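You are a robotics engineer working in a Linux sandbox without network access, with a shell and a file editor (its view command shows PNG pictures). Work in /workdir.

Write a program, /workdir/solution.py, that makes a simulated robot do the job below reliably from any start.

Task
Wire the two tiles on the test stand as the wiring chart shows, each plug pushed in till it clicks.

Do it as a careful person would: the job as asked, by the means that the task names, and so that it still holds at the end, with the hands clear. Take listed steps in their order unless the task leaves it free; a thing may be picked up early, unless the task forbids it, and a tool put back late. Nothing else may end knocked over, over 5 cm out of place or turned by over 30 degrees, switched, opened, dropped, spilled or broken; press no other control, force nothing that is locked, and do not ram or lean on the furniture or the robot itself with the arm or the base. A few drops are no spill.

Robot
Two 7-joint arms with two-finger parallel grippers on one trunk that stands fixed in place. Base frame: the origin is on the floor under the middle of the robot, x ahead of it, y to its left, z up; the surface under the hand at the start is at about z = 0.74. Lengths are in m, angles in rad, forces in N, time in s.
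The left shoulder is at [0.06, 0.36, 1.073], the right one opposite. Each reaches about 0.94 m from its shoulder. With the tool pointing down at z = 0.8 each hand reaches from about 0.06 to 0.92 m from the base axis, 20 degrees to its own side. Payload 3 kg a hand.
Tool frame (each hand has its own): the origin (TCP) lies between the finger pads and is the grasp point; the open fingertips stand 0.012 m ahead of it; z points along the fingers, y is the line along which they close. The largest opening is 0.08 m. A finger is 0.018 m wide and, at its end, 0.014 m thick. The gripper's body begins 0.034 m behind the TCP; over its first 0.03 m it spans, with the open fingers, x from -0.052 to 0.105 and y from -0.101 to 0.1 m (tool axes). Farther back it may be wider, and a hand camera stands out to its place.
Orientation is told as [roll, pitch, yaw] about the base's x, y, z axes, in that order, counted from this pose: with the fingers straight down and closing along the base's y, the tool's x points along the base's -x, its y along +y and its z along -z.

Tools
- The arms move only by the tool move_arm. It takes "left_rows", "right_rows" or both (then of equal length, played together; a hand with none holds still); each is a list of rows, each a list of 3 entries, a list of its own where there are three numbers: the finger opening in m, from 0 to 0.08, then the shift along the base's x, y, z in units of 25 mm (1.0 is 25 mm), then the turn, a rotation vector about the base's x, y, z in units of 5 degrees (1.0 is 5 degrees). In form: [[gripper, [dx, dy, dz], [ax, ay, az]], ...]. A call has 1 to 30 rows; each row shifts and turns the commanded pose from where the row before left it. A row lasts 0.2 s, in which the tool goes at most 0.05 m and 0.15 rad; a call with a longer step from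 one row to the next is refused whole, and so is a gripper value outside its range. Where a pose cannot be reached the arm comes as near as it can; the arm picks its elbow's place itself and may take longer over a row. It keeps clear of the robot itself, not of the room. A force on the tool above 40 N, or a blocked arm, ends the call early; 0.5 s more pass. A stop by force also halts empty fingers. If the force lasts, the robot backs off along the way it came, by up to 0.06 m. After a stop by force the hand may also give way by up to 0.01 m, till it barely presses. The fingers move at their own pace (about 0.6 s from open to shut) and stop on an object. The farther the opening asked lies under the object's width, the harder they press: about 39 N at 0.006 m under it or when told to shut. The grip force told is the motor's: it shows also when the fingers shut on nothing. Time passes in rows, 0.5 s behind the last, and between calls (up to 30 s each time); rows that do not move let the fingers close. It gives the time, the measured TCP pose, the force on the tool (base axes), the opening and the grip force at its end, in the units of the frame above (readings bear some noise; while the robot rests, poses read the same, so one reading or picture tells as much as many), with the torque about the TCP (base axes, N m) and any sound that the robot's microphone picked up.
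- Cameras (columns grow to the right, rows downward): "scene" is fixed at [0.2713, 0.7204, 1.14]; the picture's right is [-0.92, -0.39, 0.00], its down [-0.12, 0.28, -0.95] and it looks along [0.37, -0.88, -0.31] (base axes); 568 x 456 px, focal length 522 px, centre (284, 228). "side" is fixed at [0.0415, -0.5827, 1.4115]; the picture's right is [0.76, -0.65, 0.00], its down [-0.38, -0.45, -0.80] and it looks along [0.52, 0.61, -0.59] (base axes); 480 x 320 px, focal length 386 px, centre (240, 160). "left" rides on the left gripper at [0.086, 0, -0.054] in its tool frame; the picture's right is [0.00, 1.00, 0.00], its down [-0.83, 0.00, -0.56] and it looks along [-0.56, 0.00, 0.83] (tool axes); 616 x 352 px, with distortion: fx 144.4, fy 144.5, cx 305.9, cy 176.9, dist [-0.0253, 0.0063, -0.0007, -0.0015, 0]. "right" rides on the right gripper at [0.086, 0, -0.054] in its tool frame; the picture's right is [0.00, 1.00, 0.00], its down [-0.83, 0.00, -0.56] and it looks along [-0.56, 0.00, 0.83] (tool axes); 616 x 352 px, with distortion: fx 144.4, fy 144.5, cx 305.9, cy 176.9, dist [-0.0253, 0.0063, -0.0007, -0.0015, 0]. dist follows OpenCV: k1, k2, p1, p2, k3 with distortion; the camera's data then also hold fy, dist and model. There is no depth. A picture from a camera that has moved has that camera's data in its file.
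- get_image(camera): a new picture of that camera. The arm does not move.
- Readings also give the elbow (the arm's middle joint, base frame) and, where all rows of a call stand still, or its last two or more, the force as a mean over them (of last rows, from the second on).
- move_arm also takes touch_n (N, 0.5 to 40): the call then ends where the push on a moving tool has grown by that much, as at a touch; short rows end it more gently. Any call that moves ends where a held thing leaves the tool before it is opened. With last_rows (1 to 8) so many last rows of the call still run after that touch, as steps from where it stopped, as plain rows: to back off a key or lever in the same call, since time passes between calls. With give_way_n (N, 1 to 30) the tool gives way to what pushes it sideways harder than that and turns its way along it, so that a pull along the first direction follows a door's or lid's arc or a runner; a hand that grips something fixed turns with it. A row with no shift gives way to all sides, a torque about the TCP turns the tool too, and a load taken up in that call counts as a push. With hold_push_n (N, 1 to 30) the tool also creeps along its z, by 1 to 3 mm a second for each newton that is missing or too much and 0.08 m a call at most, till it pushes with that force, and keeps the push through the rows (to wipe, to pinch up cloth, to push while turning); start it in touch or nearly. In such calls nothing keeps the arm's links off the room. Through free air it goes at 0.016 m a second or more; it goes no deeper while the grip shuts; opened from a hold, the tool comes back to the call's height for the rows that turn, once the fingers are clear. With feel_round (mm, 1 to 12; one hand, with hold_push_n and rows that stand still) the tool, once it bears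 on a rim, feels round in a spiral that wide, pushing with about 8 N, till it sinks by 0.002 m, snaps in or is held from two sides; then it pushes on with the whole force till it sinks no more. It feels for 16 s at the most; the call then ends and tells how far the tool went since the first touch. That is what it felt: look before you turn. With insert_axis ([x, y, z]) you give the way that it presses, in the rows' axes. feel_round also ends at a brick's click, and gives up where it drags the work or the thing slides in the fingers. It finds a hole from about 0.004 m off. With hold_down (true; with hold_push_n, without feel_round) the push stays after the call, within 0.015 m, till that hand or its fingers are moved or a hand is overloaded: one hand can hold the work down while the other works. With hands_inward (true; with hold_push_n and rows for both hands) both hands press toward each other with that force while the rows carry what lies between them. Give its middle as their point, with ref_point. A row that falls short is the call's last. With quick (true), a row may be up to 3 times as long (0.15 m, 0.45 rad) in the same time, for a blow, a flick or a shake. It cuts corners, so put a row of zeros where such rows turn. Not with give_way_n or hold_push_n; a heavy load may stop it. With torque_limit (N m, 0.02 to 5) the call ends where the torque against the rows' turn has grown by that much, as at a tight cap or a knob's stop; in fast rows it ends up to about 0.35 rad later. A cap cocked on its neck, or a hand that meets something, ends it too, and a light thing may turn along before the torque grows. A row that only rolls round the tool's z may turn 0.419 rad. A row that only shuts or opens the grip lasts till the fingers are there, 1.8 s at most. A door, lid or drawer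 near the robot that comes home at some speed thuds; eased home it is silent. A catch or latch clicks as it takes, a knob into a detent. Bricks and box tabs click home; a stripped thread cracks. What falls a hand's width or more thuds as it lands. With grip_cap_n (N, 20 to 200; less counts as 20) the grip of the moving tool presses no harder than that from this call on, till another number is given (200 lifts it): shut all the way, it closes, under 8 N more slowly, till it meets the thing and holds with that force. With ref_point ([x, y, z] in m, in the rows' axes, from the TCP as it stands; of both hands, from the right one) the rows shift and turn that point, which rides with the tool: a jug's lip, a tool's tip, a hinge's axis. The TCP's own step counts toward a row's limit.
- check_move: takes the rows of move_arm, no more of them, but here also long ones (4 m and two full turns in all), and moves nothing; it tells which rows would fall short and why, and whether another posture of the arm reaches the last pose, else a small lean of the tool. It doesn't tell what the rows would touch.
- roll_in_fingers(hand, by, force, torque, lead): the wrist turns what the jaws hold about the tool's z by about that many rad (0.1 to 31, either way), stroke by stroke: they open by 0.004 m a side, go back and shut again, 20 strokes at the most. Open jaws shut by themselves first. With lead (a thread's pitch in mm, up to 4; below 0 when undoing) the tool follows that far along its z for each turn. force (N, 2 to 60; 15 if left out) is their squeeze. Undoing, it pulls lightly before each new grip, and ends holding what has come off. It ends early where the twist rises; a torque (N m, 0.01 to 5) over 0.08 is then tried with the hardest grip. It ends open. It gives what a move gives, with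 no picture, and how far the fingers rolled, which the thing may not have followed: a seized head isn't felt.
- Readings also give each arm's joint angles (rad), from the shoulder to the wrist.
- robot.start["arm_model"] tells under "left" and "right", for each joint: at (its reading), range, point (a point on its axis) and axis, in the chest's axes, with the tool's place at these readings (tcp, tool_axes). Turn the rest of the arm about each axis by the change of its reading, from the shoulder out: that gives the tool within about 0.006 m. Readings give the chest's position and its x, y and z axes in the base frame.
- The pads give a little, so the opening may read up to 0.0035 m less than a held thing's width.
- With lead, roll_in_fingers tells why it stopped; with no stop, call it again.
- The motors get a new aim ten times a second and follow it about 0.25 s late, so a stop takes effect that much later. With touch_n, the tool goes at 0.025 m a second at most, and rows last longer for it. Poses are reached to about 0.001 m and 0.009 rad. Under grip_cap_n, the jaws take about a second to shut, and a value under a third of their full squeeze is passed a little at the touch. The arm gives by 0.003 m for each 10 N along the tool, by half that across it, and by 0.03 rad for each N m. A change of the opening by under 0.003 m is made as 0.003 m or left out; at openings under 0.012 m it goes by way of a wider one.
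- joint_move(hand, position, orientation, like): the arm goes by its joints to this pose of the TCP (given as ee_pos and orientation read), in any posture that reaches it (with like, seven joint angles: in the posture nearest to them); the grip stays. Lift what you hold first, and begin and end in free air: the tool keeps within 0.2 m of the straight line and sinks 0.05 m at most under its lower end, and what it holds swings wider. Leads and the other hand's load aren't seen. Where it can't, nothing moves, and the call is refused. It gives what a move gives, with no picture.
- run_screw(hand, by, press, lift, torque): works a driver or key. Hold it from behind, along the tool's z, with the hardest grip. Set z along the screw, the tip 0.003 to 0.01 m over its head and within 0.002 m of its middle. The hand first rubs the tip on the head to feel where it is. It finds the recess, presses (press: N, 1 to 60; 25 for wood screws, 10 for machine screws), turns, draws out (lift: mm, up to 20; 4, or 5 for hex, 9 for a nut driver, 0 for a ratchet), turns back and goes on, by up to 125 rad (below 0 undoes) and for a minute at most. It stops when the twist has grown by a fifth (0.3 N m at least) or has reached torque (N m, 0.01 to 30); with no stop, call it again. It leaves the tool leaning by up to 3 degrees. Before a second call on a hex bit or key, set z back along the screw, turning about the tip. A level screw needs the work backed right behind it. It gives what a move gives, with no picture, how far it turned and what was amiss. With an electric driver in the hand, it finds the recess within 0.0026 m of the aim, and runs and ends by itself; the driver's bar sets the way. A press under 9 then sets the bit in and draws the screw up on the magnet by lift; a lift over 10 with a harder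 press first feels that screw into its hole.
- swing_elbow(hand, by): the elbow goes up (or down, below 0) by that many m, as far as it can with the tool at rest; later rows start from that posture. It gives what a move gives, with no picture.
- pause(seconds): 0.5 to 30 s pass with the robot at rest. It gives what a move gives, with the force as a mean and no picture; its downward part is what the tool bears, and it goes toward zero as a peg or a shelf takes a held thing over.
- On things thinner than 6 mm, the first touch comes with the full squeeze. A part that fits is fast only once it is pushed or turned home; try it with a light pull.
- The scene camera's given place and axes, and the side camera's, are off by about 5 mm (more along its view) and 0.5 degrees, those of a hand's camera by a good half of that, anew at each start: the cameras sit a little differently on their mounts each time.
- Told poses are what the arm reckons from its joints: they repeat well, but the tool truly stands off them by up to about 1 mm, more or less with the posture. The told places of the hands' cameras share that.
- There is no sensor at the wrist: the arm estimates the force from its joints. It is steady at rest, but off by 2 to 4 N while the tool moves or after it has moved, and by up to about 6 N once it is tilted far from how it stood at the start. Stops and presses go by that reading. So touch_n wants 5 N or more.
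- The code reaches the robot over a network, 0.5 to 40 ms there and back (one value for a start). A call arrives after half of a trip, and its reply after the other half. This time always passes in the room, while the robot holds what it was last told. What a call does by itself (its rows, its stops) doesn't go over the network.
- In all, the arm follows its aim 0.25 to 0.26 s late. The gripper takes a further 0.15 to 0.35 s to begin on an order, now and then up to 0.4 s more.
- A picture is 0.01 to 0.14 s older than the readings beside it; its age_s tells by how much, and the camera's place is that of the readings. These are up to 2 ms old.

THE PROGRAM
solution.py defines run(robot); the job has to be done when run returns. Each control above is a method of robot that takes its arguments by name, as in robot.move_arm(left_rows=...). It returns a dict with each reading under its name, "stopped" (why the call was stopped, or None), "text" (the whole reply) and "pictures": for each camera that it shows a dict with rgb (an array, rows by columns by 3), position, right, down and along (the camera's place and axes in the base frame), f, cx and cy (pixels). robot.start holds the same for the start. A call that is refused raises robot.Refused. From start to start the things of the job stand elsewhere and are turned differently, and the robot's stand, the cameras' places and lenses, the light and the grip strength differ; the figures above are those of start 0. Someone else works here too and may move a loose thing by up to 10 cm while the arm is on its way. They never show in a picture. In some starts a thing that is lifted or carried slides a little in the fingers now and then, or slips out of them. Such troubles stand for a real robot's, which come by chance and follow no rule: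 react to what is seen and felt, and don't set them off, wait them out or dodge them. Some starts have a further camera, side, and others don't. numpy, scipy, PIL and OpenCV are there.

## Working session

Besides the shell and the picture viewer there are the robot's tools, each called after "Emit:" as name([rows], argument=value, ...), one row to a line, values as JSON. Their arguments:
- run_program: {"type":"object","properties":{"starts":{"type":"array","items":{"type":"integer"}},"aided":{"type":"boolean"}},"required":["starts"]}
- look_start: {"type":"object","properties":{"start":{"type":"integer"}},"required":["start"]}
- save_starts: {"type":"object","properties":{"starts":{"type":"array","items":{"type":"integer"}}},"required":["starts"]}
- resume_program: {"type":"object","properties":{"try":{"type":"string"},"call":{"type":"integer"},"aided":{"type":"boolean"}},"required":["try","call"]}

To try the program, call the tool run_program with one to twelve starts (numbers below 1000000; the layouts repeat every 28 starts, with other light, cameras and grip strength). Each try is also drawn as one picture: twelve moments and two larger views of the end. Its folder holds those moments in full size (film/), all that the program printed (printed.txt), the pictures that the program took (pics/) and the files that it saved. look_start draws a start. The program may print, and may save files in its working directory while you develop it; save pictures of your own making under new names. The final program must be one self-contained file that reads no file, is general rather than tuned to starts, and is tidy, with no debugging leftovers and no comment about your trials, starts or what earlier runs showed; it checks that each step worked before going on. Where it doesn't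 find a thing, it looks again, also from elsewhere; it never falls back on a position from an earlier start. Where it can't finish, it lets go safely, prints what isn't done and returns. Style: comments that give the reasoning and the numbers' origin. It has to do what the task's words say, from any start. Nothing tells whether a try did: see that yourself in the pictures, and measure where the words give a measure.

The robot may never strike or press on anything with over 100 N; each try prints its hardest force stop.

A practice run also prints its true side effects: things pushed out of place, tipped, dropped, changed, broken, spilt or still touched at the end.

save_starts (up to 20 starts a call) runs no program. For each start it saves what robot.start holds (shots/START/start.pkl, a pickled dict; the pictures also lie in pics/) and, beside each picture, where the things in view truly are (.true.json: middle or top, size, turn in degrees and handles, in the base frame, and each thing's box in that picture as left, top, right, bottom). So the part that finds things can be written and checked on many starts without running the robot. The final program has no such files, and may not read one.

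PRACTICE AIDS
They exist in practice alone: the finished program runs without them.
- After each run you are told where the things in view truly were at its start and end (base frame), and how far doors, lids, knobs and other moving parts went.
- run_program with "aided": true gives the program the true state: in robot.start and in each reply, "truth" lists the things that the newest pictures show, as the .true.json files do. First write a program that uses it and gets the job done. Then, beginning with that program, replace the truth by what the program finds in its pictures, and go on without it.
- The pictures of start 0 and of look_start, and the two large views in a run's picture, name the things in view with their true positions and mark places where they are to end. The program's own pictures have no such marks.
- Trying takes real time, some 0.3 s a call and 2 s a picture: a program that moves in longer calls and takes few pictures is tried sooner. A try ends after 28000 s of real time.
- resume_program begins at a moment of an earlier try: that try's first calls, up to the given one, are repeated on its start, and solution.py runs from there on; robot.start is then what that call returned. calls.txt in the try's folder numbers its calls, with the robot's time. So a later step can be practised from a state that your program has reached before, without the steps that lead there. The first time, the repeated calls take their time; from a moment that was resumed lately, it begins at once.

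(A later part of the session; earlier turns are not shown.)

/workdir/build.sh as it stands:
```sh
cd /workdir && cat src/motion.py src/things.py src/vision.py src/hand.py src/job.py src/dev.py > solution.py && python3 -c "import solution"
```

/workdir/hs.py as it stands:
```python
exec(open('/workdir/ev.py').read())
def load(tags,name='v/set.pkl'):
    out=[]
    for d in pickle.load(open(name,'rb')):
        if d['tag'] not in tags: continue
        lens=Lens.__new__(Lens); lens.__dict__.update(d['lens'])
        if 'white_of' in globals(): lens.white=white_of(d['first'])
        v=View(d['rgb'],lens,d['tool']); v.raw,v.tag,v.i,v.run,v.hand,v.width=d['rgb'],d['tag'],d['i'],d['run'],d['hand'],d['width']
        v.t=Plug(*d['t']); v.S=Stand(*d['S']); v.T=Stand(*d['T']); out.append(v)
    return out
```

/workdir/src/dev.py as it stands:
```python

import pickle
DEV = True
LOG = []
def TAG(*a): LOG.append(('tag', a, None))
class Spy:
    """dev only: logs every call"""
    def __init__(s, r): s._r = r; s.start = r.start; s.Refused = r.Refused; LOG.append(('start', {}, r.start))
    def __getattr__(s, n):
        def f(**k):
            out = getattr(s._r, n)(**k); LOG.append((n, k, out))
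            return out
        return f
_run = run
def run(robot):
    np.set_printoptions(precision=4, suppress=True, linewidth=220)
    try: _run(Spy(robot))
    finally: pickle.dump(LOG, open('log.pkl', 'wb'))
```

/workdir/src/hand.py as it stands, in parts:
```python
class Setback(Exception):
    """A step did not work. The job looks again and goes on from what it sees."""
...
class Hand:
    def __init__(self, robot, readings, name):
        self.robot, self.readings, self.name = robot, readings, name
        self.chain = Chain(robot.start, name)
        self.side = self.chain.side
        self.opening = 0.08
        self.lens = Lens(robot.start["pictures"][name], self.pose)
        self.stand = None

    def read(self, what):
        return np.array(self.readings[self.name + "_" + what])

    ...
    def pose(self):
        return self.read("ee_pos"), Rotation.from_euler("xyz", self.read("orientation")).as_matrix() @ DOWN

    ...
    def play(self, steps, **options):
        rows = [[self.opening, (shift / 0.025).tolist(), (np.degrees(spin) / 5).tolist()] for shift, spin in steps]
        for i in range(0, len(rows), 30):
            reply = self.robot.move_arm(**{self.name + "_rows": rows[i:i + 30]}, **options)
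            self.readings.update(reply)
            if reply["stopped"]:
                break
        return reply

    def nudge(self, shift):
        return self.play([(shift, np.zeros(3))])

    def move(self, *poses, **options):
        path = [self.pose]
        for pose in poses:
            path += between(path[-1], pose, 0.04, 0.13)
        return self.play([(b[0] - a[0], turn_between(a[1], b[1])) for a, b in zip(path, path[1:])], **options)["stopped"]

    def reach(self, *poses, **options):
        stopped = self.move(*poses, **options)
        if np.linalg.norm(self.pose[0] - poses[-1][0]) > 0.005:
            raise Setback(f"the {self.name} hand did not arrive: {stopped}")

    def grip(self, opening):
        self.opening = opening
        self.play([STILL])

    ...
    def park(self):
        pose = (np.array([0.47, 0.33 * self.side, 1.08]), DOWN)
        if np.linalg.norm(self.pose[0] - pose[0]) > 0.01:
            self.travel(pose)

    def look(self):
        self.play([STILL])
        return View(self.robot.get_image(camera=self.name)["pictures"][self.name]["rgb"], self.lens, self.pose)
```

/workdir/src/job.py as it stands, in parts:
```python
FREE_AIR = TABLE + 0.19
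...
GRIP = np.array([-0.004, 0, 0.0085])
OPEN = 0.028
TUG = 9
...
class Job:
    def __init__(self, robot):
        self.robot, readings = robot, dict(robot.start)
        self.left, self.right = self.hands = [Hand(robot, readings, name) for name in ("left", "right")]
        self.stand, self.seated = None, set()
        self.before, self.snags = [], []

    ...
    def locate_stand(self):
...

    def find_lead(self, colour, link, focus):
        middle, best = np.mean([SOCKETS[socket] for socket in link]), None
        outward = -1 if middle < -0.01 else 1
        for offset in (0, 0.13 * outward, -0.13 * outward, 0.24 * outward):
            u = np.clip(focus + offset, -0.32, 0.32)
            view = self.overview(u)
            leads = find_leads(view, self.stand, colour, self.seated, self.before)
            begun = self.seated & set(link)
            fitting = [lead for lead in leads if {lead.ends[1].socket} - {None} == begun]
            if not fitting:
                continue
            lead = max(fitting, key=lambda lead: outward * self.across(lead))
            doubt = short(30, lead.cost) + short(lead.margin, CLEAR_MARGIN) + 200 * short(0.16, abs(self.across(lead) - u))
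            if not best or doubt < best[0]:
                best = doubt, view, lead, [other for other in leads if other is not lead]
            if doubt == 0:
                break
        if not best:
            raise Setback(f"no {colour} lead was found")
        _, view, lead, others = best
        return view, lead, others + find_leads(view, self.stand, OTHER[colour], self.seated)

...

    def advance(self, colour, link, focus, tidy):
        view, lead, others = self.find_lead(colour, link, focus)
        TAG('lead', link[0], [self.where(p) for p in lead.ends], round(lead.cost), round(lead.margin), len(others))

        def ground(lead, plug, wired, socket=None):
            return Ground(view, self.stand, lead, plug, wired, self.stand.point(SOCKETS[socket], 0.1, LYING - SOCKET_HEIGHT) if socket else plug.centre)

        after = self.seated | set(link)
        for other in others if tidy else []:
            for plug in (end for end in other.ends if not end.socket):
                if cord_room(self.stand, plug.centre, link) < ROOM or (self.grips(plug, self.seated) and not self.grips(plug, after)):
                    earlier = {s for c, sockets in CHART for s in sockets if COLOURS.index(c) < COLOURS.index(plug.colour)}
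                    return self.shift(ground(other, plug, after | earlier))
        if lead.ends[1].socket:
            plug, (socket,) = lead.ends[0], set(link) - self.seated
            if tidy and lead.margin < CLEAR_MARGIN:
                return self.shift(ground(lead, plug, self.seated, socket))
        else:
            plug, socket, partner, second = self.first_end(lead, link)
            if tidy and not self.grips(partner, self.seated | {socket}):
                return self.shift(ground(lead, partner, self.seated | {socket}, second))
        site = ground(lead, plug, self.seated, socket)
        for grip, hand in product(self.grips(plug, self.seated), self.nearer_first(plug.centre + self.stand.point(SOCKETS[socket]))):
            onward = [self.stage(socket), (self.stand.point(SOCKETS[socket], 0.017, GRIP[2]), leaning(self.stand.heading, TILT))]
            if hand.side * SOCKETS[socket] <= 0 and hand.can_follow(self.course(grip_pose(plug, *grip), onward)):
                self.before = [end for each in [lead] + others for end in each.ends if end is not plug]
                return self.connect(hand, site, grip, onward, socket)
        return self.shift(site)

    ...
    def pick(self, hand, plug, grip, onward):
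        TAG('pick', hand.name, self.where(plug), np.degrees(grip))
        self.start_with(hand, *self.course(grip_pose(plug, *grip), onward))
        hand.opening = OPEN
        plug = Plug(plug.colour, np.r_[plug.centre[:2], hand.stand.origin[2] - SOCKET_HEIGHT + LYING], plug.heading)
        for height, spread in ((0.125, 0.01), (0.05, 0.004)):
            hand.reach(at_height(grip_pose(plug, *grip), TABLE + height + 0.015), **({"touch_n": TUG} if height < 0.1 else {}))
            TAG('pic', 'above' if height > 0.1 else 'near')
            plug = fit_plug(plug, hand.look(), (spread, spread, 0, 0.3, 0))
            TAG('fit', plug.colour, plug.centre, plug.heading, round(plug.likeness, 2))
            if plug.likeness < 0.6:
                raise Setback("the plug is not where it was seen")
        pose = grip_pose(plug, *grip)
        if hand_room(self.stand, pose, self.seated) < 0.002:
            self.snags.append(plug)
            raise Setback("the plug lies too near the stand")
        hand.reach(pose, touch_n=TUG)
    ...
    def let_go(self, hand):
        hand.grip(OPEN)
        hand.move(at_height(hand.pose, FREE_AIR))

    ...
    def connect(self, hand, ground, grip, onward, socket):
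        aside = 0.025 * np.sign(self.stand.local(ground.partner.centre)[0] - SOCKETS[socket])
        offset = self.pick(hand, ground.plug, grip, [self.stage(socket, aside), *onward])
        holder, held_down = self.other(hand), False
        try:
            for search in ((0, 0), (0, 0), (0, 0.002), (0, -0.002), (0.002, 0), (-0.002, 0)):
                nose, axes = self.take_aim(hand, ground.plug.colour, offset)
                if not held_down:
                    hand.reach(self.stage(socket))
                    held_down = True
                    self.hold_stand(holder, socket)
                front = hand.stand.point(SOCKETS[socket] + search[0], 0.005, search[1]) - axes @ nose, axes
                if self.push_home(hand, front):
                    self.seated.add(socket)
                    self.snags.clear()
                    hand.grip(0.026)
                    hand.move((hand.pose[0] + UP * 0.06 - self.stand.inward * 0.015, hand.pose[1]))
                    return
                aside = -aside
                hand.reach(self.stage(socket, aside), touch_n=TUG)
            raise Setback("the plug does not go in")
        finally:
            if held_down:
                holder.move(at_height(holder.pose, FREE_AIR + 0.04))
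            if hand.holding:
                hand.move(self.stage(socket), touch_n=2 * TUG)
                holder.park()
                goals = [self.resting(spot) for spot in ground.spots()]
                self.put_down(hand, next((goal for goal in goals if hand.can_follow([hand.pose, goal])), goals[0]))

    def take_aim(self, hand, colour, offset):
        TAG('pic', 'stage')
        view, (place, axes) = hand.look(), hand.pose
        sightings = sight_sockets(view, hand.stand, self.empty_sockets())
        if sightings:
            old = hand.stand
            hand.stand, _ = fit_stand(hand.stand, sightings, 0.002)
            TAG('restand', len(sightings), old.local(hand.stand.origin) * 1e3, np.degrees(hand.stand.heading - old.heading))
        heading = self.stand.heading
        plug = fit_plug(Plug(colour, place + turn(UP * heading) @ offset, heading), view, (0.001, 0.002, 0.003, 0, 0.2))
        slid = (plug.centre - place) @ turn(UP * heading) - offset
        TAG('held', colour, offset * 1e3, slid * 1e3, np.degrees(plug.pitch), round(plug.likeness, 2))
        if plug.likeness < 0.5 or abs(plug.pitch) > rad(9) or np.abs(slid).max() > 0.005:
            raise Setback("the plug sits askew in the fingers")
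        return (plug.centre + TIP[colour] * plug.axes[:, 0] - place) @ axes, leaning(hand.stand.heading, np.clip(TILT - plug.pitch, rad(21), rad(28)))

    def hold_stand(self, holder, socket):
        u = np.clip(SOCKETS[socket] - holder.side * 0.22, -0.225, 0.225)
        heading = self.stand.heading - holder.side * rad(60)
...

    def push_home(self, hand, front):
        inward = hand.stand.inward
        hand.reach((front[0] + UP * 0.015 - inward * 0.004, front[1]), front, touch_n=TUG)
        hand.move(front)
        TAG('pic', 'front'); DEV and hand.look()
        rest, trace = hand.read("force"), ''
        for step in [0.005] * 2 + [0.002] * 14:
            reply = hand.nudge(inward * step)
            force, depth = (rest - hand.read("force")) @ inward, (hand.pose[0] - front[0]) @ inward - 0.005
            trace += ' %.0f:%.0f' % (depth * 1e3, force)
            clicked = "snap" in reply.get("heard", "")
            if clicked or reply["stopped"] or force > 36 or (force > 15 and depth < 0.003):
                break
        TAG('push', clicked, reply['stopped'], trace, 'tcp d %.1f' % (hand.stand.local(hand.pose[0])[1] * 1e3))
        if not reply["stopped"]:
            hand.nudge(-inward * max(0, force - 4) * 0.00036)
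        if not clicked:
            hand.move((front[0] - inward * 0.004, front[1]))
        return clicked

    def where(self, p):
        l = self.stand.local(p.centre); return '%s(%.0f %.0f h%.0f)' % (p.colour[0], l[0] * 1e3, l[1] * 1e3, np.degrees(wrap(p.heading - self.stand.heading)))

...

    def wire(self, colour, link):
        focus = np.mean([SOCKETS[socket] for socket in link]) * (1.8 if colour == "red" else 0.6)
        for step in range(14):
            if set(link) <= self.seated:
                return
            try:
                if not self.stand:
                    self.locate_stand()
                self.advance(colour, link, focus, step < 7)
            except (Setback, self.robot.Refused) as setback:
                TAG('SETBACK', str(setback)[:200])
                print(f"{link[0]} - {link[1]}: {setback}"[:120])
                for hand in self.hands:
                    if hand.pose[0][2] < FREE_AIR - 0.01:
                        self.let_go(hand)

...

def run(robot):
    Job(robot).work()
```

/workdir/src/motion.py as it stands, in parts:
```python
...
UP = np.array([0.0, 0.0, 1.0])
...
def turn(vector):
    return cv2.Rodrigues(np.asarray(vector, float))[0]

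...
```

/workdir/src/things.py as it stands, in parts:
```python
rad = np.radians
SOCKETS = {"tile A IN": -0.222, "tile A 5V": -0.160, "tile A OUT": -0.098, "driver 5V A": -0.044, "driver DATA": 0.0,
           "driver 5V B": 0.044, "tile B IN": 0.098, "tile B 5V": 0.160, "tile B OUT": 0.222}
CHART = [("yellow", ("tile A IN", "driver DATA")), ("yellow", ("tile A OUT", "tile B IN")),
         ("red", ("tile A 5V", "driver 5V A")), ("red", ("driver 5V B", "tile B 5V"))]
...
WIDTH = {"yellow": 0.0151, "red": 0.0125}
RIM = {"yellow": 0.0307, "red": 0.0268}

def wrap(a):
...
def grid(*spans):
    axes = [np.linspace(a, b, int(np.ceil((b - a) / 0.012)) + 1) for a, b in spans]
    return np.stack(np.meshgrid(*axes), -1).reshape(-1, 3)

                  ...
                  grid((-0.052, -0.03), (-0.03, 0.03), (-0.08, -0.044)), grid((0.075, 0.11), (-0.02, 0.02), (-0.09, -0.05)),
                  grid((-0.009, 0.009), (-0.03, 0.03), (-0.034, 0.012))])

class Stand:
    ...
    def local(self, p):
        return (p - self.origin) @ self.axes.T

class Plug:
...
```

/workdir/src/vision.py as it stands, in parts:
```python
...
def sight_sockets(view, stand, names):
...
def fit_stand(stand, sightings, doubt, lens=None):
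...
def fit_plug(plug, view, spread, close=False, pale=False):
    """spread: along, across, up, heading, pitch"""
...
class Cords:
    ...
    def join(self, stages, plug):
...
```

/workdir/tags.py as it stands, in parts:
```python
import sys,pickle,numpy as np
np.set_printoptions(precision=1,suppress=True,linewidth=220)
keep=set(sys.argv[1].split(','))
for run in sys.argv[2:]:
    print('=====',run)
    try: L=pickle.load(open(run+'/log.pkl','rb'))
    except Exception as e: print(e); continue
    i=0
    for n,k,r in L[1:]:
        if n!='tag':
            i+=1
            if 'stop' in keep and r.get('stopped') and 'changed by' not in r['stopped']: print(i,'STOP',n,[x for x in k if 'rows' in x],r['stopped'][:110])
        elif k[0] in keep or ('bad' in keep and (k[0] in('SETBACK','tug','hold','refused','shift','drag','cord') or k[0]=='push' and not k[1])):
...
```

```bash
cd /workdir && export OMP_NUM_THREADS=1 && cat > t4.py <<'E'
exec(open('/workdir/hs.py').read())
V=[v for v in load(('stage',)) if v.run.startswith('014') and not 300<v.i<501 or v.run=='014_start0']
for v in V:
    t=v.t; hd=v.S.heading; p=fit_plug(Plug(t.colour,v.tool[0]-turn(UP*hd)@GRIP,hd),v,(0.001,0.002,0.003,0,0.2),True,True)
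    S=fit_stand(v.S,sight_sockets(v,v.S,SOCKETS),0.002)[0]
    tip=lambda p:(p.centre+p.axes[:,0]*0.025)
    print(v.run[-1],v.i,v.hand[0],t.colour[0],(S.local(tip(p))-v.T.local(tip(t)))*1e3,v.T.local(S.origin)*1e3,v.T.origin[2].round(4),(p.centre-v.tool[0])@turn(UP*hd)*1e3,'%.0f'%np.degrees(p.pitch))
E
python3 t4.py
```

```text
0 61 l y [0.9 1.  0.7] [-1.4  2.1  0.3] 0.802 [ 4.1  1.  -7.9] 0
0 103 r y [ 0.8 -0.9 -0.3] [-0.1  0.6  0.2] 0.802 [ 4.6  0.6 -7.9] 2
0 146 r y [ 0.1 -2.8 -0.7] [-0.3  0.8  0.4] 0.802 [ 3.6  0.6 -8.6] 0
0 167 r y [ 0.6 -2.9  0.4] [-0.7  1.4  0.3] 0.802 [ 3.5  0.6 -8.3] 2
0 201 l y [ 0.4  0.1 -1.2] [-0.8  1.7  0.3] 0.802 [ 3.3  1.1 -7.9] 0
0 242 l r [0.7 1.2 1.6] [-1.1  1.8  0.5] 0.802 [ 3.1  1.  -7.2] 1
0 281 l r [ 0.7 -0.6 -0.2] [-1.4  2.1  0.6] 0.802 [ 3.2  1.  -7.3] -0
0 320 r r [ 0.8 -1.7  1. ] [-0.   1.1  0.3] 0.802 [ 3.9  0.4 -8.2] 1
0 361 r r [ 0.6 -2.5 -0.6] [-0.4  0.8  0.6] 0.802 [ 3.3  0.4 -9.3] -0
2 77 l y [-0.5  0.5  0. ] [-1.2  0.4  0.6] 0.802 [ 3.8  1.3 -8. ] -1
2 118 l y [-0.9 -0.2  0.4] [-1.2  1.2  0.9] 0.802 [ 3.6  1.3 -8.4] 0
2 169 l y [-1.  -0.1 -0.5] [-0.9  0.9  1.1] 0.802 [ 3.2  1.3 -8.4] -2
2 212 r y [-0.8  0.5 -0.6] [0.6 0.3 0.9] 0.802 [ 4.7 -0.  -8.2] -3
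2 253 l r [-0.4  0.1  1.4] [-0.9  0.6  0.7] 0.802 [ 2.8  1.3 -8. ] 1
2 272 l r [-0.8  0.1  1.1] [-0.8  0.6  0.6] 0.802 [ 2.9  1.3 -7.5] 1
2 291 l r [-0.6  0.4  1.2] [-0.8  0.5  0.6] 0.802 [ 2.7  1.3 -7. ] 2
2 530 r r [-1.2  0.1 -0.2] [ 0.9 -0.3  0.8] 0.802 [ 3.6  0.1 -8.7] -0
2 570 r r [-0.   0.8 -1.8] [0.7 0.  1.1] 0.802 [ 3.7  0.  -7.6] -5
2 617 l r [-0.8 -0.6  1.4] [-1.   0.4  0.6] 0.802 [ 3.4  1.3 -8.2] 2
2 636 l r [-0.   1.4  0.4] [-1.2  0.3  0.5] 0.802 [ 2.7  1.2 -7.4] -0
2 680 l r [-0.9  5.4 -1.7] [-0.8 -0.1  0.6] 0.802 [ 5.4  2.2 -6.3] -18
2 699 l r [-1.  -0.1  0.3] [-0.8  0.7  1.3] 0.802 [ 2.8  1.3 -7.9] 0
2 738 l r [-1.2  5.3  1.8] [-1.2  0.7  0.7] 0.802 [ 4.9  1.4 -8.8] -1Traceback (most recent call last):
  File "/workdir/t4.py", line 5, in <module>
    S=fit_stand(v.S,sight_sockets(v,v.S,SOCKETS),0.002)[0]
      ~~~~~~~~~^^^^^^^^^^^^^^^^^^^^^^^^^^^^^^^^^^^^^^^^
  File "<string>", line 149, in fit_stand
    return func(*args, **kwargs)
    vector_fun = VectorFunction(
        fun_wrapped,
    ...<6 lines>...
        workers=workers
    )
    self._update_fun()
    ~~~~~~~~~~~~~~~~^^
    self.f = self.fun_wrapped(xp_copy(self.x))
             ~~~~~~~~~~~~~~~~^^^^^^^^^^^^^^^^^
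    return np.atleast_1d(self.fun(x))
                         ~~~~~~~~^^^
    return self.f(x, *self.args, **self.kwargs)
           ~~~~~~^^^^^^^^^^^^^^^^^^^^^^^^^^^^^^
  File "<string>", line 149, in <lambda>
  File "<string>", line 146, in misses
    return _nx.concatenate(arrs, 0, dtype=dtype, casting=casting)
           ~~~~~~~~~~~~~~~^^^^^^^^^^^^^^^^^^^^^^^^^^^^^^^^^^^^^^^
ValueError: need at least one array to concatenate
```

```bash
cd /workdir && export OMP_NUM_THREADS=1 && python3 - <<'E'
s=open('src/hand.py').read()
s=s.replace('''            self.readings.update(reply)
            if reply["stopped"]:''','''            self.readings.update(reply)
            self.clicked |= "snap" in reply.get("heard", "")
            if reply["stopped"]:''')
s=s.replace('''        self.stand = None
''','''        self.stand, self.clicked = None, False
''')
s=s.replace('''        return self.play([(shift, np.zeros(3))])''','''        rows = int(np.linalg.norm(shift) / 0.0013) + 1
        return self.play([(shift / rows, np.zeros(3))] * rows)["stopped"]''')
open('src/hand.py','w').write(s)
s=open('src/things.py').read()
s=s.replace('RIM = {"yellow": 0.0307, "red": 0.0268}\n','').replace('grid((-0.009, 0.009), (-0.03, 0.03), (-0.034, 0.012))','grid((-0.009, 0.009), (-0.033, 0.033), (-0.034, 0.012))')
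open('src/things.py','w').write(s)
s=open('src/job.py').read()
s=s.replace('''        hand.opening = OPEN
        plug = Plug(plug.colour, np.r_''','''        hand.opening = OPEN + 0.018 * abs(np.tan(grip[0]))
        plug = Plug(plug.colour, np.r_''')
s=s.replace("plug = fit_plug(plug, hand.look(), (spread, spread, 0, 0.3, 0))","plug = fit_plug(plug, hand.look(), (spread, spread, 0, 0.3, 0), close=height < 0.1)")
s=s.replace("view, (0.001, 0.002, 0.003, 0, 0.2))","view, (0.001, 0.002, 0.003, 0, 0.2), close=True, pale=True)")
s=s.replace('''        if plug.likeness < 0.5 or abs(plug.pitch) > rad(9) or np.abs(slid).max() > 0.005:
            raise Setback("the plug sits askew in the fingers")
''','''        if plug.likeness < 0.5 or abs(plug.pitch) > rad(9) or np.abs(slid).max() > 0.005:
            self.askew += 1
            if self.askew % 3:
                raise Setback("the plug sits askew in the fingers")
            plug = expected
''')
s=s.replace('''        plug = fit_plug(Plug(colour, place + turn(UP * heading) @ offset, heading), view,''','''        expected = Plug(colour, place + turn(UP * heading) @ offset, heading)
        plug = fit_plug(expected, view,''')
s=s.replace("self.before, self.snags = [], []","self.before, self.snags, self.askew = [], [], 0")
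s=s.replace('''                    self.snags.clear()
''','''                    self.snags, self.askew = [], 0
''')
old=s[s.index('    def push_home'):s.index('    def where')]
new='''    def push_home(self, hand, front, shallow):
        inward = hand.stand.inward
        hand.reach((front[0] + UP * 0.015 - inward * 0.004, front[1]), front, touch_n=TUG)
        hand.move(front)
        TAG('pic', 'front'); DEV and hand.look()
        rest, hand.clicked, trace = hand.read("force"), False, ''
        for step in [0.005] * 2 + [0.002] * 14:
            stopped = hand.nudge(inward * step)
            force, depth = (rest - hand.read("force")) @ inward, (hand.pose[0] - front[0]) @ inward - 0.005
            trace += ' %.0f:%.0f' % (depth * 1e3, force)
            if hand.clicked or stopped or force > (shallow if depth < 0.003 else 36):
                break
        TAG('push', hand.clicked, stopped, trace, 'tcp d %.1f' % (hand.stand.local(hand.pose[0])[1] * 1e3))
        if not stopped:
            hand.nudge(-inward * max(0, force - 4) * 0.00036)
        if not hand.clicked:
            hand.move((front[0] - inward * 0.004, front[1]))
        return hand.clicked

'''
s=s.replace(old,new)
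s=s.replace('''            for search in ((0, 0), (0, 0), (0, 0.002), (0, -0.002), (0.002, 0), (-0.002, 0)):''','''            for attempt, search in enumerate(((0, 0), (0, 0), (0, 0.002), (0, -0.002), (0.002, 0), (-0.002, 0))):''')
s=s.replace("if self.push_home(hand, front):","if self.push_home(hand, front, 22 if attempt else 15):")
old=s[s.index('    def wire(self'):s.index('def run(robot)')]
new='''    def attempt(self, what, step, *arguments):
        try:
            if not self.stand:
                self.locate_stand()
            step(*arguments)
            return True
        except (Setback, self.robot.Refused) as setback:
            TAG('SETBACK', str(setback)[:200])
            print(f"{what}: {setback}"[:100])
            for hand in self.hands:
                if hand.pose[0][2] < FREE_AIR - 0.01:
                    self.let_go(hand)
            return False

    def unwired(self):
        return [(colour, link) for colour, link in CHART if not set(link) <= self.seated]

    def work(self):
        for _ in range(2):
            for colour, link in self.unwired():
                for step in range(14):
                    if not set(link) <= self.seated:
                        self.attempt(" - ".join(link), self.advance, colour, link, step < 7)
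            for u in (-0.1, 0.1):
                self.attempt("last look", self.overview, u)
            if not self.unwired():
                break
        for hand in self.hands:
            hand.park()
        missing = [" - ".join(link) for _, link in self.unwired()]
        print("Not wired: " + "; ".join(missing) if missing else "All four leads clicked home.")


'''
s=s.replace(old,new)
s=s.replace("def find_lead(self, colour, link, focus):","def find_lead(self, colour, link):").replace('''        outward = -1 if middle < -0.01 else 1
''','''        outward, focus = -1 if middle < -0.01 else 1, middle * (1.8 if colour == "red" else 0.6)
''').replace("def advance(self, colour, link, focus, tidy):","def advance(self, colour, link, tidy):").replace("self.find_lead(colour, link, focus)","self.find_lead(colour, link)")
open('src/job.py','w').write(s)
E
sh build.sh && python3 -c "import solution"
```

```text
(no output)
```

Emit:
run_program(starts=[1,2,3,4,5,6], aided=true)

```text
start 1: the program ran to its end; ended at 595 s after 417 calls; force stops 1, the hardest at 40 N; side effects: none; picture: runs/015_start1/film.png
truly, at the start (base frame, m): power lead middle [0.525, 0.283, 0.743]; power plug middle [0.631, 0.283, 0.747], turned -117.0 degrees; power plug middle [0.588, 0.198, 0.747], turned -117.0 degrees; data lead middle [0.449, -0.023, 0.744]; data plug middle [0.554, 0.003, 0.747], turned -102.0 degrees; data plug middle [0.533, -0.091, 0.747], turned -103.0 degrees; data lead middle [0.5, -0.08, 0.743]; data plug middle [0.606, -0.062, 0.747], turned -107.0 degrees; data plug middle [0.579, -0.154, 0.747], turned -107.0 degrees; power lead middle [0.501, -0.25, 0.743]; power plug middle [0.607, -0.262, 0.747], turned -123.0 degrees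; power plug middle [0.554, -0.342, 0.747], turned -123.0 degrees; tile test stand middle [0.742, -0.008, 0.801], turned -83.0 degrees; thumb nut middle [0.52, 0.418, 0.747], turned -90.0 degrees; thumb nut middle [0.59, 0.418, 0.747], turned -90.0 degrees; controller card middle [0.518, 0.48, 0.747], turned -90.0 degrees
truly, at the end (base frame, m): power lead middle [0.594, 0.082, 0.789]; power plug middle [0.68, 0.029, 0.802], turned -86.0 degrees; power plug middle [0.667, 0.143, 0.801], turned -81.0 degrees; data lead middle [0.598, 0.086, 0.784]; data plug middle [0.662, 0.205, 0.802], turned -82.0 degrees; data plug middle [0.688, -0.014, 0.802], turned -86.0 degrees; data lead middle [0.604, -0.025, 0.785]; data plug middle [0.677, 0.082, 0.802], turned -82.0 degrees; data plug middle [0.699, -0.112, 0.802], turned -85.0 degrees; power lead middle [0.623, -0.11, 0.783]; power plug middle [0.705, -0.173, 0.802], turned -85.0 degrees; power plug middle [0.692, -0.059, 0.801], turned -83.0 degrees; thumb nut middle [0.52, 0.418, 0.747], turned -90.0 degrees; thumb nut middle [0.59, 0.418, 0.747], turned -90.0 degrees; controller card middle [0.518, 0.48, 0.747], turned -90.0 degrees; buzzer middle [0.59, 0.48, 0.753], turned -90.0 degrees
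All four leads clicked home.

start 2: the program ran to its end; ended at 604 s after 414 calls; force stops 0; side effects: none; picture: runs/015_start2/film.png
truly, at the start (base frame, m): power lead middle [0.432, 0.231, 0.743]; power plug middle [0.49, 0.32, 0.747], turned -60.0 degrees; power plug middle [0.538, 0.237, 0.747], turned -60.0 degrees; data lead middle [0.474, 0.104, 0.743]; data plug middle [0.571, 0.15, 0.747], turned -91.0 degrees; data plug middle [0.57, 0.054, 0.747], turned -91.0 degrees; data lead middle [0.4, 0.02, 0.744]; data plug middle [0.496, 0.07, 0.747], turned -89.0 degrees; data plug middle [0.497, -0.026, 0.747], turned -89.0 degrees; power lead middle [0.592, -0.31, 0.743]; power plug middle [0.68, -0.252, 0.747], turned -83.0 degrees; power plug middle [0.691, -0.347, 0.747], turned -83.0 degrees; tile test stand middle [0.68, 0.042, 0.801], turned -85.0 degrees; wiring chart middle [0.87, 0.039, 0.898], turned -91.0 degrees
truly, at the end (base frame, m): power lead middle [0.535, 0.13, 0.788]; power plug middle [0.618, 0.081, 0.802], turned -87.0 degrees; power plug middle [0.608, 0.195, 0.802], turned -82.0 degrees; data lead middle [0.538, 0.141, 0.781]; data plug middle [0.605, 0.257, 0.802], turned -83.0 degrees; data plug middle [0.625, 0.038, 0.802], turned -87.0 degrees; data lead middle [0.541, 0.03, 0.784]; data plug middle [0.616, 0.134, 0.802], turned -83.0 degrees; data plug middle [0.634, -0.06, 0.802], turned -86.0 degrees; power lead middle [0.554, -0.067, 0.781]; power plug middle [0.637, -0.122, 0.802], turned -86.0 degrees; power plug middle [0.626, -0.007, 0.801], turned -84.0 degrees; thumb nut middle [0.47, 0.468, 0.747], turned -90.0 degrees; thumb nut middle [0.54, 0.468, 0.747], turned -90.0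 degrees; controller card middle [0.468, 0.53, 0.747], turned -90.0 degrees; buzzer middle [0.54, 0.53, 0.753], turned -90.0 degrees
All four leads clicked home.

start 3: the program ran to its end; ended at 1705 s after 1096 calls; force stops 3, the hardest at 42 N; side effects: none; picture: runs/015_start3/film.png
truly, at the start (base frame, m): power lead middle [0.535, 0.086, 0.744]; power plug middle [0.625, 0.144, 0.747], turned -83.0 degrees; power plug middle [0.634, 0.048, 0.747], turned -83.0 degrees; data lead middle [0.608, 0.081, 0.743]; data plug middle [0.7, 0.138, 0.747], turned -85.0 degrees; data plug middle [0.709, 0.042, 0.747], turned -85.0 degrees; data lead middle [0.603, -0.106, 0.743]; data plug middle [0.699, -0.061, 0.747], turned -92.0 degrees; data plug middle [0.7, -0.157, 0.747], turned -92.0 degrees; power lead middle [0.608, -0.141, 0.744]; power plug middle [0.71, -0.111, 0.747], turned -99.0 degrees; power plug middle [0.692, -0.205, 0.747], turned -102.0 degrees; thumb nut middle [0.62, 0.418, 0.747], turned -90.0 degrees; thumb nut middle [0.69, 0.418, 0.747], turned -90.0 degrees; controller card middle [0.618, 0.48, 0.747], turned -90.0 degrees; buzzer middle [0.69, 0.48, 0.753], turned -90.0 degrees
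truly, at the end (base frame, m): power lead middle [0.666, 0.048, 0.78]; power plug middle [0.759, 0.097, 0.801], turned -92.0 degrees; power plug middle [0.756, -0.018, 0.801], turned -95.0 degrees; data lead middle [0.669, 0.101, 0.783]; data plug middle [0.763, 0.158, 0.802], turned 91.0 degrees; data plug middle [0.663, 0.06, 0.75], turned -48.0 degrees; data lead middle [0.674, -0.064, 0.78]; data plug middle [0.76, 0.034, 0.802], turned -89.0 degrees; data plug middle [0.755, -0.161, 0.802], turned -93.0 degrees; power lead middle [0.661, -0.161, 0.781]; power plug middle [0.754, -0.107, 0.801], turned -91.0 degrees; power plug middle [0.751, -0.223, 0.801], turned -91.0 degrees; thumb nut middle [0.62, 0.418, 0.747], turned -90.0 degrees; controller card middle [0.618, 0.48, 0.747], turned -90.0 degrees; thumb nut middle [0.69, 0.418, 0.747], turned -90.0 degrees; sign surround middle [0.53, 0.585, 0.752], turned -90.0 degrees
tile A IN - driver DATA: the fingers missed the cord
tile A IN - driver DATA: the fingers missed the cord
tile A IN - driver DATA: the fingers missed the cord
tile A IN - driver DATA: the plug does not go in
tile A IN - driver DATA: the plug sits askew in the fingers
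tile A IN - driver DATA: the plug sits askew in the fingers
tile A IN - driver DATA: the plug sits askew in the fingers
tile A IN - driver DATA: the plug sits askew in the fingers
tile A IN - driver DATA: the plug sits askew in the fingers
tile A IN - driver DATA: the plug sits askew in the fingers
tile A IN - driver DATA: the plug sits askew in the fingers
tile A 5V - driver 5V A: the plug is not where it was seen
tile A 5V - driver 5V A: the plug is not where it was seen
tile A 5V - driver 5V A: the plug is not where it was seen
tile A 5V - driver 5V A: the plug is not where it was seen
tile A 5V - driver 5V A: the plug is not where it was seen
tile A 5V - driver 5V A: the plug is not where it was seen
tile A 5V - driver 5V A: the plug is not where it was seen
tile A IN - driver DATA: the fingers missed the cord
tile A IN - driver DATA: the fingers missed the cord
tile A IN - driver DATA: the fingers missed the cord
tile A IN - driver DATA: the fingers missed the cord
tile A IN - driver DATA: neither hand can get at the plug or its cord
tile A IN - driver DATA: neither hand can get at the plug or its cord
tile A IN - driver DATA: neither hand can get at the plug or its cord
tile A IN - driver DATA: neither hand can get at the plug or its cord
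tile A IN - driver DATA: neither hand can get at the plug or its cord
tile A IN - driver DATA: neither hand can get at the plug or its cord
tile A IN - driver DATA: neither hand can get at the plug or its cord
Not wired: tile A IN - driver DATA

start 4: the program ran to its end; ended at 644 s after 441 calls; force stops 0; side effects: none; picture: runs/015_start4/film.png
truly, at the start (base frame, m): power lead middle [0.694, 0.325, 0.743]; power plug middle [0.8, 0.329, 0.747], turned -115.0 degrees; power plug middle [0.76, 0.242, 0.747], turned -115.0 degrees; data lead middle [0.622, 0.031, 0.743]; data plug middle [0.711, 0.071, 0.747], turned -83.0 degrees; data plug middle [0.722, -0.025, 0.747], turned -83.0 degrees; data lead middle [0.551, -0.069, 0.743]; data plug middle [0.649, -0.025, 0.747], turned -92.0 degrees; data plug middle [0.645, -0.121, 0.747], turned -92.0 degrees; power lead middle [0.571, -0.229, 0.743]; power plug middle [0.674, -0.205, 0.747], turned -104.0 degrees; power plug middle [0.652, -0.298, 0.747], turned -104.0 degrees; thumb nut middle [0.62, 0.418, 0.747], turned -90.0 degrees
truly, at the end (base frame, m): power lead middle [0.738, 0.021, 0.801]; power plug middle [0.783, -0.005, 0.802], turned 87.0 degrees; power plug middle [0.781, 0.111, 0.802], turned -88.0 degrees; data lead middle [0.707, 0.069, 0.783]; data plug middle [0.782, 0.173, 0.802], turned -88.0 degrees; data plug middle [0.786, -0.048, 0.802], turned -90.0 degrees; data lead middle [0.702, -0.048, 0.784]; data plug middle [0.784, 0.049, 0.802], turned -88.0 degrees; data plug middle [0.788, -0.146, 0.802], turned -90.0 degrees; power lead middle [0.708, -0.138, 0.79]; power plug middle [0.787, -0.208, 0.802], turned -91.0 degrees; power plug middle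 [0.785, -0.092, 0.802], turned -89.0 degrees; thumb nut middle [0.62, 0.418, 0.747], turned -90.0 degrees; controller card middle [0.618, 0.48, 0.747], turned -90.0 degrees; thumb nut middle [0.69, 0.418, 0.747], turned -90.0 degrees; sign surround middle [0.53, 0.585, 0.752], turned -90.0 degrees
tile A OUT - tile B IN: the plug sits askew in the fingers
All four leads clicked home.

start 5: the program ran to its end; ended at 584 s after 414 calls; force stops 0; side effects: none; picture: runs/015_start5/film.png
truly, at the start (base frame, m): power lead middle [0.614, 0.253, 0.743]; power plug middle [0.712, 0.293, 0.747], turned -95.0 degrees; power plug middle [0.704, 0.197, 0.747], turned -95.0 degrees; data lead middle [0.497, 0.021, 0.743]; data plug middle [0.599, 0.056, 0.747], turned -97.0 degrees; data plug middle [0.587, -0.039, 0.747], turned -97.0 degrees; data lead middle [0.527, -0.16, 0.743]; data plug middle [0.604, -0.086, 0.747], turned -72.0 degrees; data plug middle [0.633, -0.177, 0.747], turned -72.0 degrees; power lead middle [0.461, -0.295, 0.743]; power plug middle [0.562, -0.264, 0.747], turned -100.0 degrees; power plug middle [0.545, -0.359, 0.747], turned -100.0 degrees; tile test stand middle [0.756, -0.078, 0.801], turned -91.0 degrees; thumb nut middle [0.59, 0.368, 0.747], turned -90.0 degrees; thumb nut middle [0.52, 0.368, 0.747], turned -90.0 degrees
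truly, at the end (base frame, m): power lead middle [0.624, 0.039, 0.79]; power plug middle [0.699, -0.032, 0.802], turned -94.0 degrees; power plug middle [0.701, 0.082, 0.801], turned -89.0 degrees; data lead middle [0.626, 0.034, 0.783]; data plug middle [0.706, 0.144, 0.802], turned -89.0 degrees; data plug middle [0.701, -0.077, 0.802], turned -93.0 degrees; data lead middle [0.617, -0.074, 0.784]; data plug middle [0.703, 0.02, 0.802], turned -90.0 degrees; data plug middle [0.699, -0.175, 0.802], turned -93.0 degrees; power lead middle [0.623, -0.161, 0.782]; power plug middle [0.695, -0.236, 0.801], turned -93.0 degrees; power plug middle [0.698, -0.121, 0.801], turned -91.0 degrees; thumb nut middle [0.52, 0.368, 0.747], turned -90.0 degrees; controller card middle [0.518, 0.43, 0.747], turned -90.0 degrees; thumb nut middle [0.59, 0.368, 0.747], turned -90.0 degrees; buzzer middle [0.59, 0.43, 0.753], turned -90.0 degrees
All four leads clicked home.

start 6: the program ran to its end; ended at 1329 s after 871 calls; force stops 1, the hardest at 40 N; side effects: none; picture: runs/015_start6/film.png
truly, at the start (base frame, m): power lead middle [0.539, 0.267, 0.743]; power plug middle [0.608, 0.348, 0.747], turned -67.0 degrees; power plug middle [0.645, 0.259, 0.747], turned -67.0 degrees; data lead middle [0.57, 0.005, 0.744]; data plug middle [0.672, 0.04, 0.747], turned -97.0 degrees; data plug middle [0.66, -0.056, 0.747], turned -98.0 degrees; data lead middle [0.569, -0.065, 0.743]; data plug middle [0.665, -0.017, 0.747], turned -90.0 degrees; data plug middle [0.665, -0.113, 0.747], turned -90.0 degrees; power lead middle [0.524, -0.259, 0.743]; power plug middle [0.61, -0.196, 0.747], turned -81.0 degrees; power plug middle [0.626,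 -0.291, 0.747], turned -81.0 degrees; tile test stand middle [0.777, 0.069, 0.801], turned -95.0 degrees; thumb nut middle [0.57, 0.468, 0.747], turned -90.0 degrees; thumb nut middle [0.64, 0.468, 0.747], turned -90.0 degrees
truly, at the end (base frame, m): power lead middle [0.65, 0.177, 0.785]; power plug middle [0.724, 0.118, 0.802], turned -96.0 degrees; power plug middle [0.732, 0.232, 0.801], turned -92.0 degrees; data lead middle [0.627, 0.033, 0.776]; data plug middle [0.722, 0.073, 0.802], turned -95.0 degrees; data plug middle [0.714, -0.024, 0.802], turned -95.0 degrees; data lead middle [0.603, 0.144, 0.774]; data plug middle [0.64, 0.051, 0.747], turned 46.0 degrees; data plug middle [0.729, 0.171, 0.802], turned -94.0 degrees; power lead middle [0.634, -0.018, 0.789]; power plug middle [0.707, -0.085, 0.802], turned -96.0 degrees; power plug middle [0.716, 0.03, 0.801], turned -93.0 degrees; thumb nut middle [0.57, 0.468, 0.747], turned -90.0 degrees; thumb nut middle [0.64, 0.468, 0.747], turned -90.0 degrees; controller card middle [0.568, 0.53, 0.747], turned -90.0 degrees; buzzer middle [0.64, 0.53, 0.753], turned -90.0 degrees
A IN - driver DATA: the left hand did not arrive: stopped in row 2 (left hand): the force on th
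tile A IN - driver DATA: the left hand did not arrive: stopped in row 2 (left hand): the force on th
tile A IN - driver DATA: the left hand did not arrive: stopped in row 2 (left hand): the force on th
tile A IN - driver DATA: the left hand did not arrive: stopped in row 2 (left hand): the force on th
tile A IN - driver DATA: the left hand did not arrive: stopped in row 2 (left hand): the force on th
tile A IN - driver DATA: the left hand did not arrive: stopped in row 2 (left hand): the force on th
tile A IN - driver DATA: the left hand did not arrive: stopped in row 2 (left hand): the force on th
tile A IN - driver DATA: the left hand did not arrive: stopped in row 2 (left hand): the force on th
tile A IN - driver DATA: the left hand did not arrive: stopped in row 2 (left hand): the force on th
tile A IN - driver DATA: the left hand did not arrive: stopped in row 2 (left hand): the force on th
tile A OUT - tile B IN: the right hand did not arrive: stopped in row 2 (right hand): the force on t
tile A OUT - tile B IN: the right hand did not arrive: stopped in row 2 (right hand): the force on t
tile A OUT - tile B IN: the right hand did not arrive: stopped in row 2 (right hand): the force on t
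tile A OUT - tile B IN: the right hand did not arrive: stopped in row 2 (right hand): the force on t
tile A OUT - tile B IN: the right hand did not arrive: stopped in row 2 (right hand): the force on t
tile A OUT - tile B IN: the right hand did not arrive: stopped in row 2 (right hand): the force on t
tile A OUT - tile B IN: the right hand did not arrive: stopped in row 2 (right hand): the force on t
driver 5V B - tile B 5V: the fingers missed the cord
tile A IN - driver DATA: no yellow lead was found
tile A IN - driver DATA: no yellow lead was found
tile A IN - driver DATA: no yellow lead was found
tile A IN - driver DATA: no yellow lead was found
tile A IN - driver DATA: no yellow lead was found
tile A IN - driver DATA: no yellow lead was found
tile A IN - driver DATA: no yellow lead was found
tile A IN - driver DATA: no yellow lead was found
tile A IN - driver DATA: no yellow lead was found
tile A IN - driver DATA: no yellow lead was found
tile A IN - driver DATA: no yellow lead was found
tile A IN - driver DATA: no yellow lead was found
tile A IN - driver DATA: no yellow lead was found
tile A IN - driver DATA: no yellow lead was found
Not wired: tile A IN - driver DATA
```

```bash
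cd /workdir && python3 tags.py stop,bad,lead,pick runs/015_start6 | head -60 | cut -c1-200; python3 tags.py stop,bad runs/015_start[1245] | cut -c1-200
```

```text
===== runs/015_start6
49 lead tile A IN ['y(38 62 h-4)', 'y(133 67 h-4)'] 13 13 2
49 shift r(-180 104 h28) [-190.  140.]
49 pick left r(-180 104 h28) [ 0. 23.]
65 lead tile A IN ['y(38 62 h-4)', 'y(133 67 h-4)'] 12 12 2
65 pick left y(38 62 h-4) [ 0. 23.]
107 lead tile A IN ['y(131 62 h-27)', 'y(-0 16 h0)'] 8 17 2
107 pick left y(131 62 h-27) [ 0. 23.]
115 SETBACK the left hand did not arrive: stopped in row 2 (left hand): the force on the tool changed by as much as was asked; the commanded pose now lies on the row's line, as far along as the tool g
120 lead tile A IN ['y(131 62 h-26)', 'y(-0 16 h0)'] 10 15 2
120 pick left y(131 62 h-26) [ 0. 23.]
128 SETBACK the left hand did not arrive: stopped in row 2 (left hand): the force on the tool changed by as much as was asked; the commanded pose now lies on the row's line, as far along as the tool g
133 lead tile A IN ['y(131 62 h-26)', 'y(-0 16 h0)'] 9 14 2
133 pick left y(131 62 h-26) [ 0. 23.]
141 SETBACK the left hand did not arrive: stopped in row 2 (left hand): the force on the tool changed by as much as was asked; the commanded pose now lies on the row's line, as far along as the tool g
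146 lead tile A IN ['y(132 62 h-26)', 'y(-0 16 h0)'] 12 13 2
146 pick left y(132 62 h-26) [ 0. 23.]
154 SETBACK the left hand did not arrive: stopped in row 2 (left hand): the force on the tool changed by as much as was asked; the commanded pose now lies on the row's line, as far along as the tool g
159 lead tile A IN ['y(131 62 h-26)', 'y(-0 16 h0)'] 10 15 2
159 pick left y(131 62 h-26) [ 0. 23.]
167 SETBACK the left hand did not arrive: stopped in row 2 (left hand): the force on the tool changed by as much as was asked; the commanded pose now lies on the row's line, as far along as the tool g
172 lead tile A IN ['y(131 62 h-25)', 'y(-0 16 h0)'] 11 14 2
172 pick left y(131 62 h-25) [ 0. 23.]
180 SETBACK the left hand did not arrive: stopped in row 2 (left hand): the force on the tool changed by as much as was asked; the commanded pose now lies on the row's line, as far along as the tool g
185 lead tile A IN ['y(131 63 h-27)', 'y(-0 16 h0)'] 8 17 2
185 pick left y(131 63 h-27) [ 0. 23.]
193 SETBACK the left hand did not arrive: stopped in row 2 (left hand): the force on the tool changed by as much as was asked; the commanded pose now lies on the row's line, as far along as the tool g
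198 lead tile A IN ['y(131 63 h-26)', 'y(-0 16 h0)'] 8 15 2
198 pick left y(131 63 h-26) [ 0. 23.]
206 SETBACK the left hand did not arrive: stopped in row 2 (left hand): the force on the tool changed by as much as was asked; the commanded pose now lies on the row's line, as far along as the tool g
211 lead tile A IN ['y(131 62 h-27)', 'y(-0 16 h0)'] 9 14 2
211 pick left y(131 62 h-27) [ 0. 23.]
219 SETBACK the left hand did not arrive: stopped in row 2 (left hand): the force on the tool changed by as much as was asked; the commanded pose now lies on the row's line, as far along as the tool g
224 lead tile A IN ['y(131 62 h-27)', 'y(-0 16 h0)'] 9 15 2
224 pick left y(131 62 h-27) [ 0. 23.]
232 SETBACK the left hand did not arrive: stopped in row 2 (left hand): the force on the tool changed by as much as was asked; the commanded pose now lies on the row's line, as far along as the tool g
237 lead tile A IN ['y(131 62 h-27)', 'y(-0 16 h0)'] 9 15 2
237 pick left y(131 62 h-27) [ 0. 23.]
245 SETBACK the left hand did not arrive: stopped in row 2 (left hand): the force on the tool changed by as much as was asked; the commanded pose now lies on the row's line, as far along as the tool g
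250 lead tile A IN ['y(131 63 h-27)', 'y(-0 16 h0)'] 9 15 2
250 pick left y(131 63 h-27) [ 0. 23.]
258 SETBACK the left hand did not arrive: stopped in row 2 (left hand): the force on the tool changed by as much as was asked; the commanded pose now lies on the row's line, as far along as the tool g
263 lead tile A OUT ['y(95 63 h3)', 'y(190 56 h3)'] 12 9 2
263 pick right y(95 63 h3) [ 0. 23.]
272 SETBACK the right hand did not arrive: stopped in row 2 (right hand): the force on the tool changed by as much as was asked; the commanded pose now lies on the row's line, as far along as the tool
282 lead tile A OUT ['y(192 56 h3)', 'y(131 62 h-25)'] 14 7 2
282 shift y(96 63 h4) [150. 110.]
282 pick right y(96 63 h4) [ 0. 23.]
290 SETBACK the right hand did not arrive: stopped in row 2 (right hand): the force on the tool changed by as much as was asked; the commanded pose now lies on the row's line, as far along as the tool
300 lead tile A OUT ['y(192 56 h3)', 'y(132 61 h-24)'] 15 6 2
300 shift y(96 63 h5) [150. 110.]
300 pick right y(96 63 h5) [ 0. 23.]
308 SETBACK the right hand did not arrive: stopped in row 2 (right hand): the force on the tool changed by as much as was asked; the commanded pose now lies on the row's line, as far along as the tool
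318 lead tile A OUT ['y(133 61 h-24)', 'y(192 57 h4)'] 13 7 2
318 shift y(96 64 h5) [150. 110.]
318 pick right y(96 64 h5) [ 0. 23.]
326 SETBACK the right hand did not arrive: stopped in row 2 (right hand): the force on the tool changed by as much as was asked; the commanded pose now lies on the row's line, as far along as the tool
336 lead tile A OUT ['y(132 61 h-24)', 'y(192 57 h4)'] 13 6 2
336 shift y(96 63 h5) [150. 110.]
336 pick right y(96 63 h5) [ 0. 23.]
===== runs/015_start1
49 shift r(-223 87 h-32) [-240.  100.]
185 STOP move_arm ['right_rows'] stopped in row 2 (right hand): the force on the tool passed its limit at 40 N (the readings are from after the
185 push False stopped in row 2 (right hand): the force on the tool passed its limit at 40 N (the readings are from after the stop); the commanded pose is now the measured one  0:1 3:7 4:9 5:12 5:18 5
===== runs/015_start2
49 shift r(-206 81 h25) [-220.  120.]
147 drag left y(-103 80 h-3) [-110.   146.9] [-100.  230.] 0
151 cord 0.0022 [-0.1  0.5 -0.2] [ 0.2 -0.3  2.5]
321 drag right r(295 -14 h1) [296.7  49.8] [180. 160.] 0
325 cord 0.0022 [-0.7  0.7  0.8] [ 0.2 -1.1  1.2]
===== runs/015_start4
113 hold 4.3
149 SETBACK the plug sits askew in the fingers
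186 push False None  0:2 3:8 4:13 5:14 5:19 6:24 6:29 7:30 8:37 tcp d 21.7
295 shift r(-355 -1 h45) [-50. 160.]
377 hold 4.2
===== runs/015_start5
214 drag left r(-275 15 h-2) [-277.5   76.1] [-180.  180.] -2
218 cord 0.0023 [-0.9  0.1  0.5] [ 0.  -2.   2.6]
224 drag left r(-183 116 h-4) [-185.8  159.1] [-180.  190.] -7
228 cord 0.0022 [0.4 0.  0.5] [-0.6  0.2  1.2]
335 hold 4.6
341 push False None  0:3 1:19 tcp d 26.5
```

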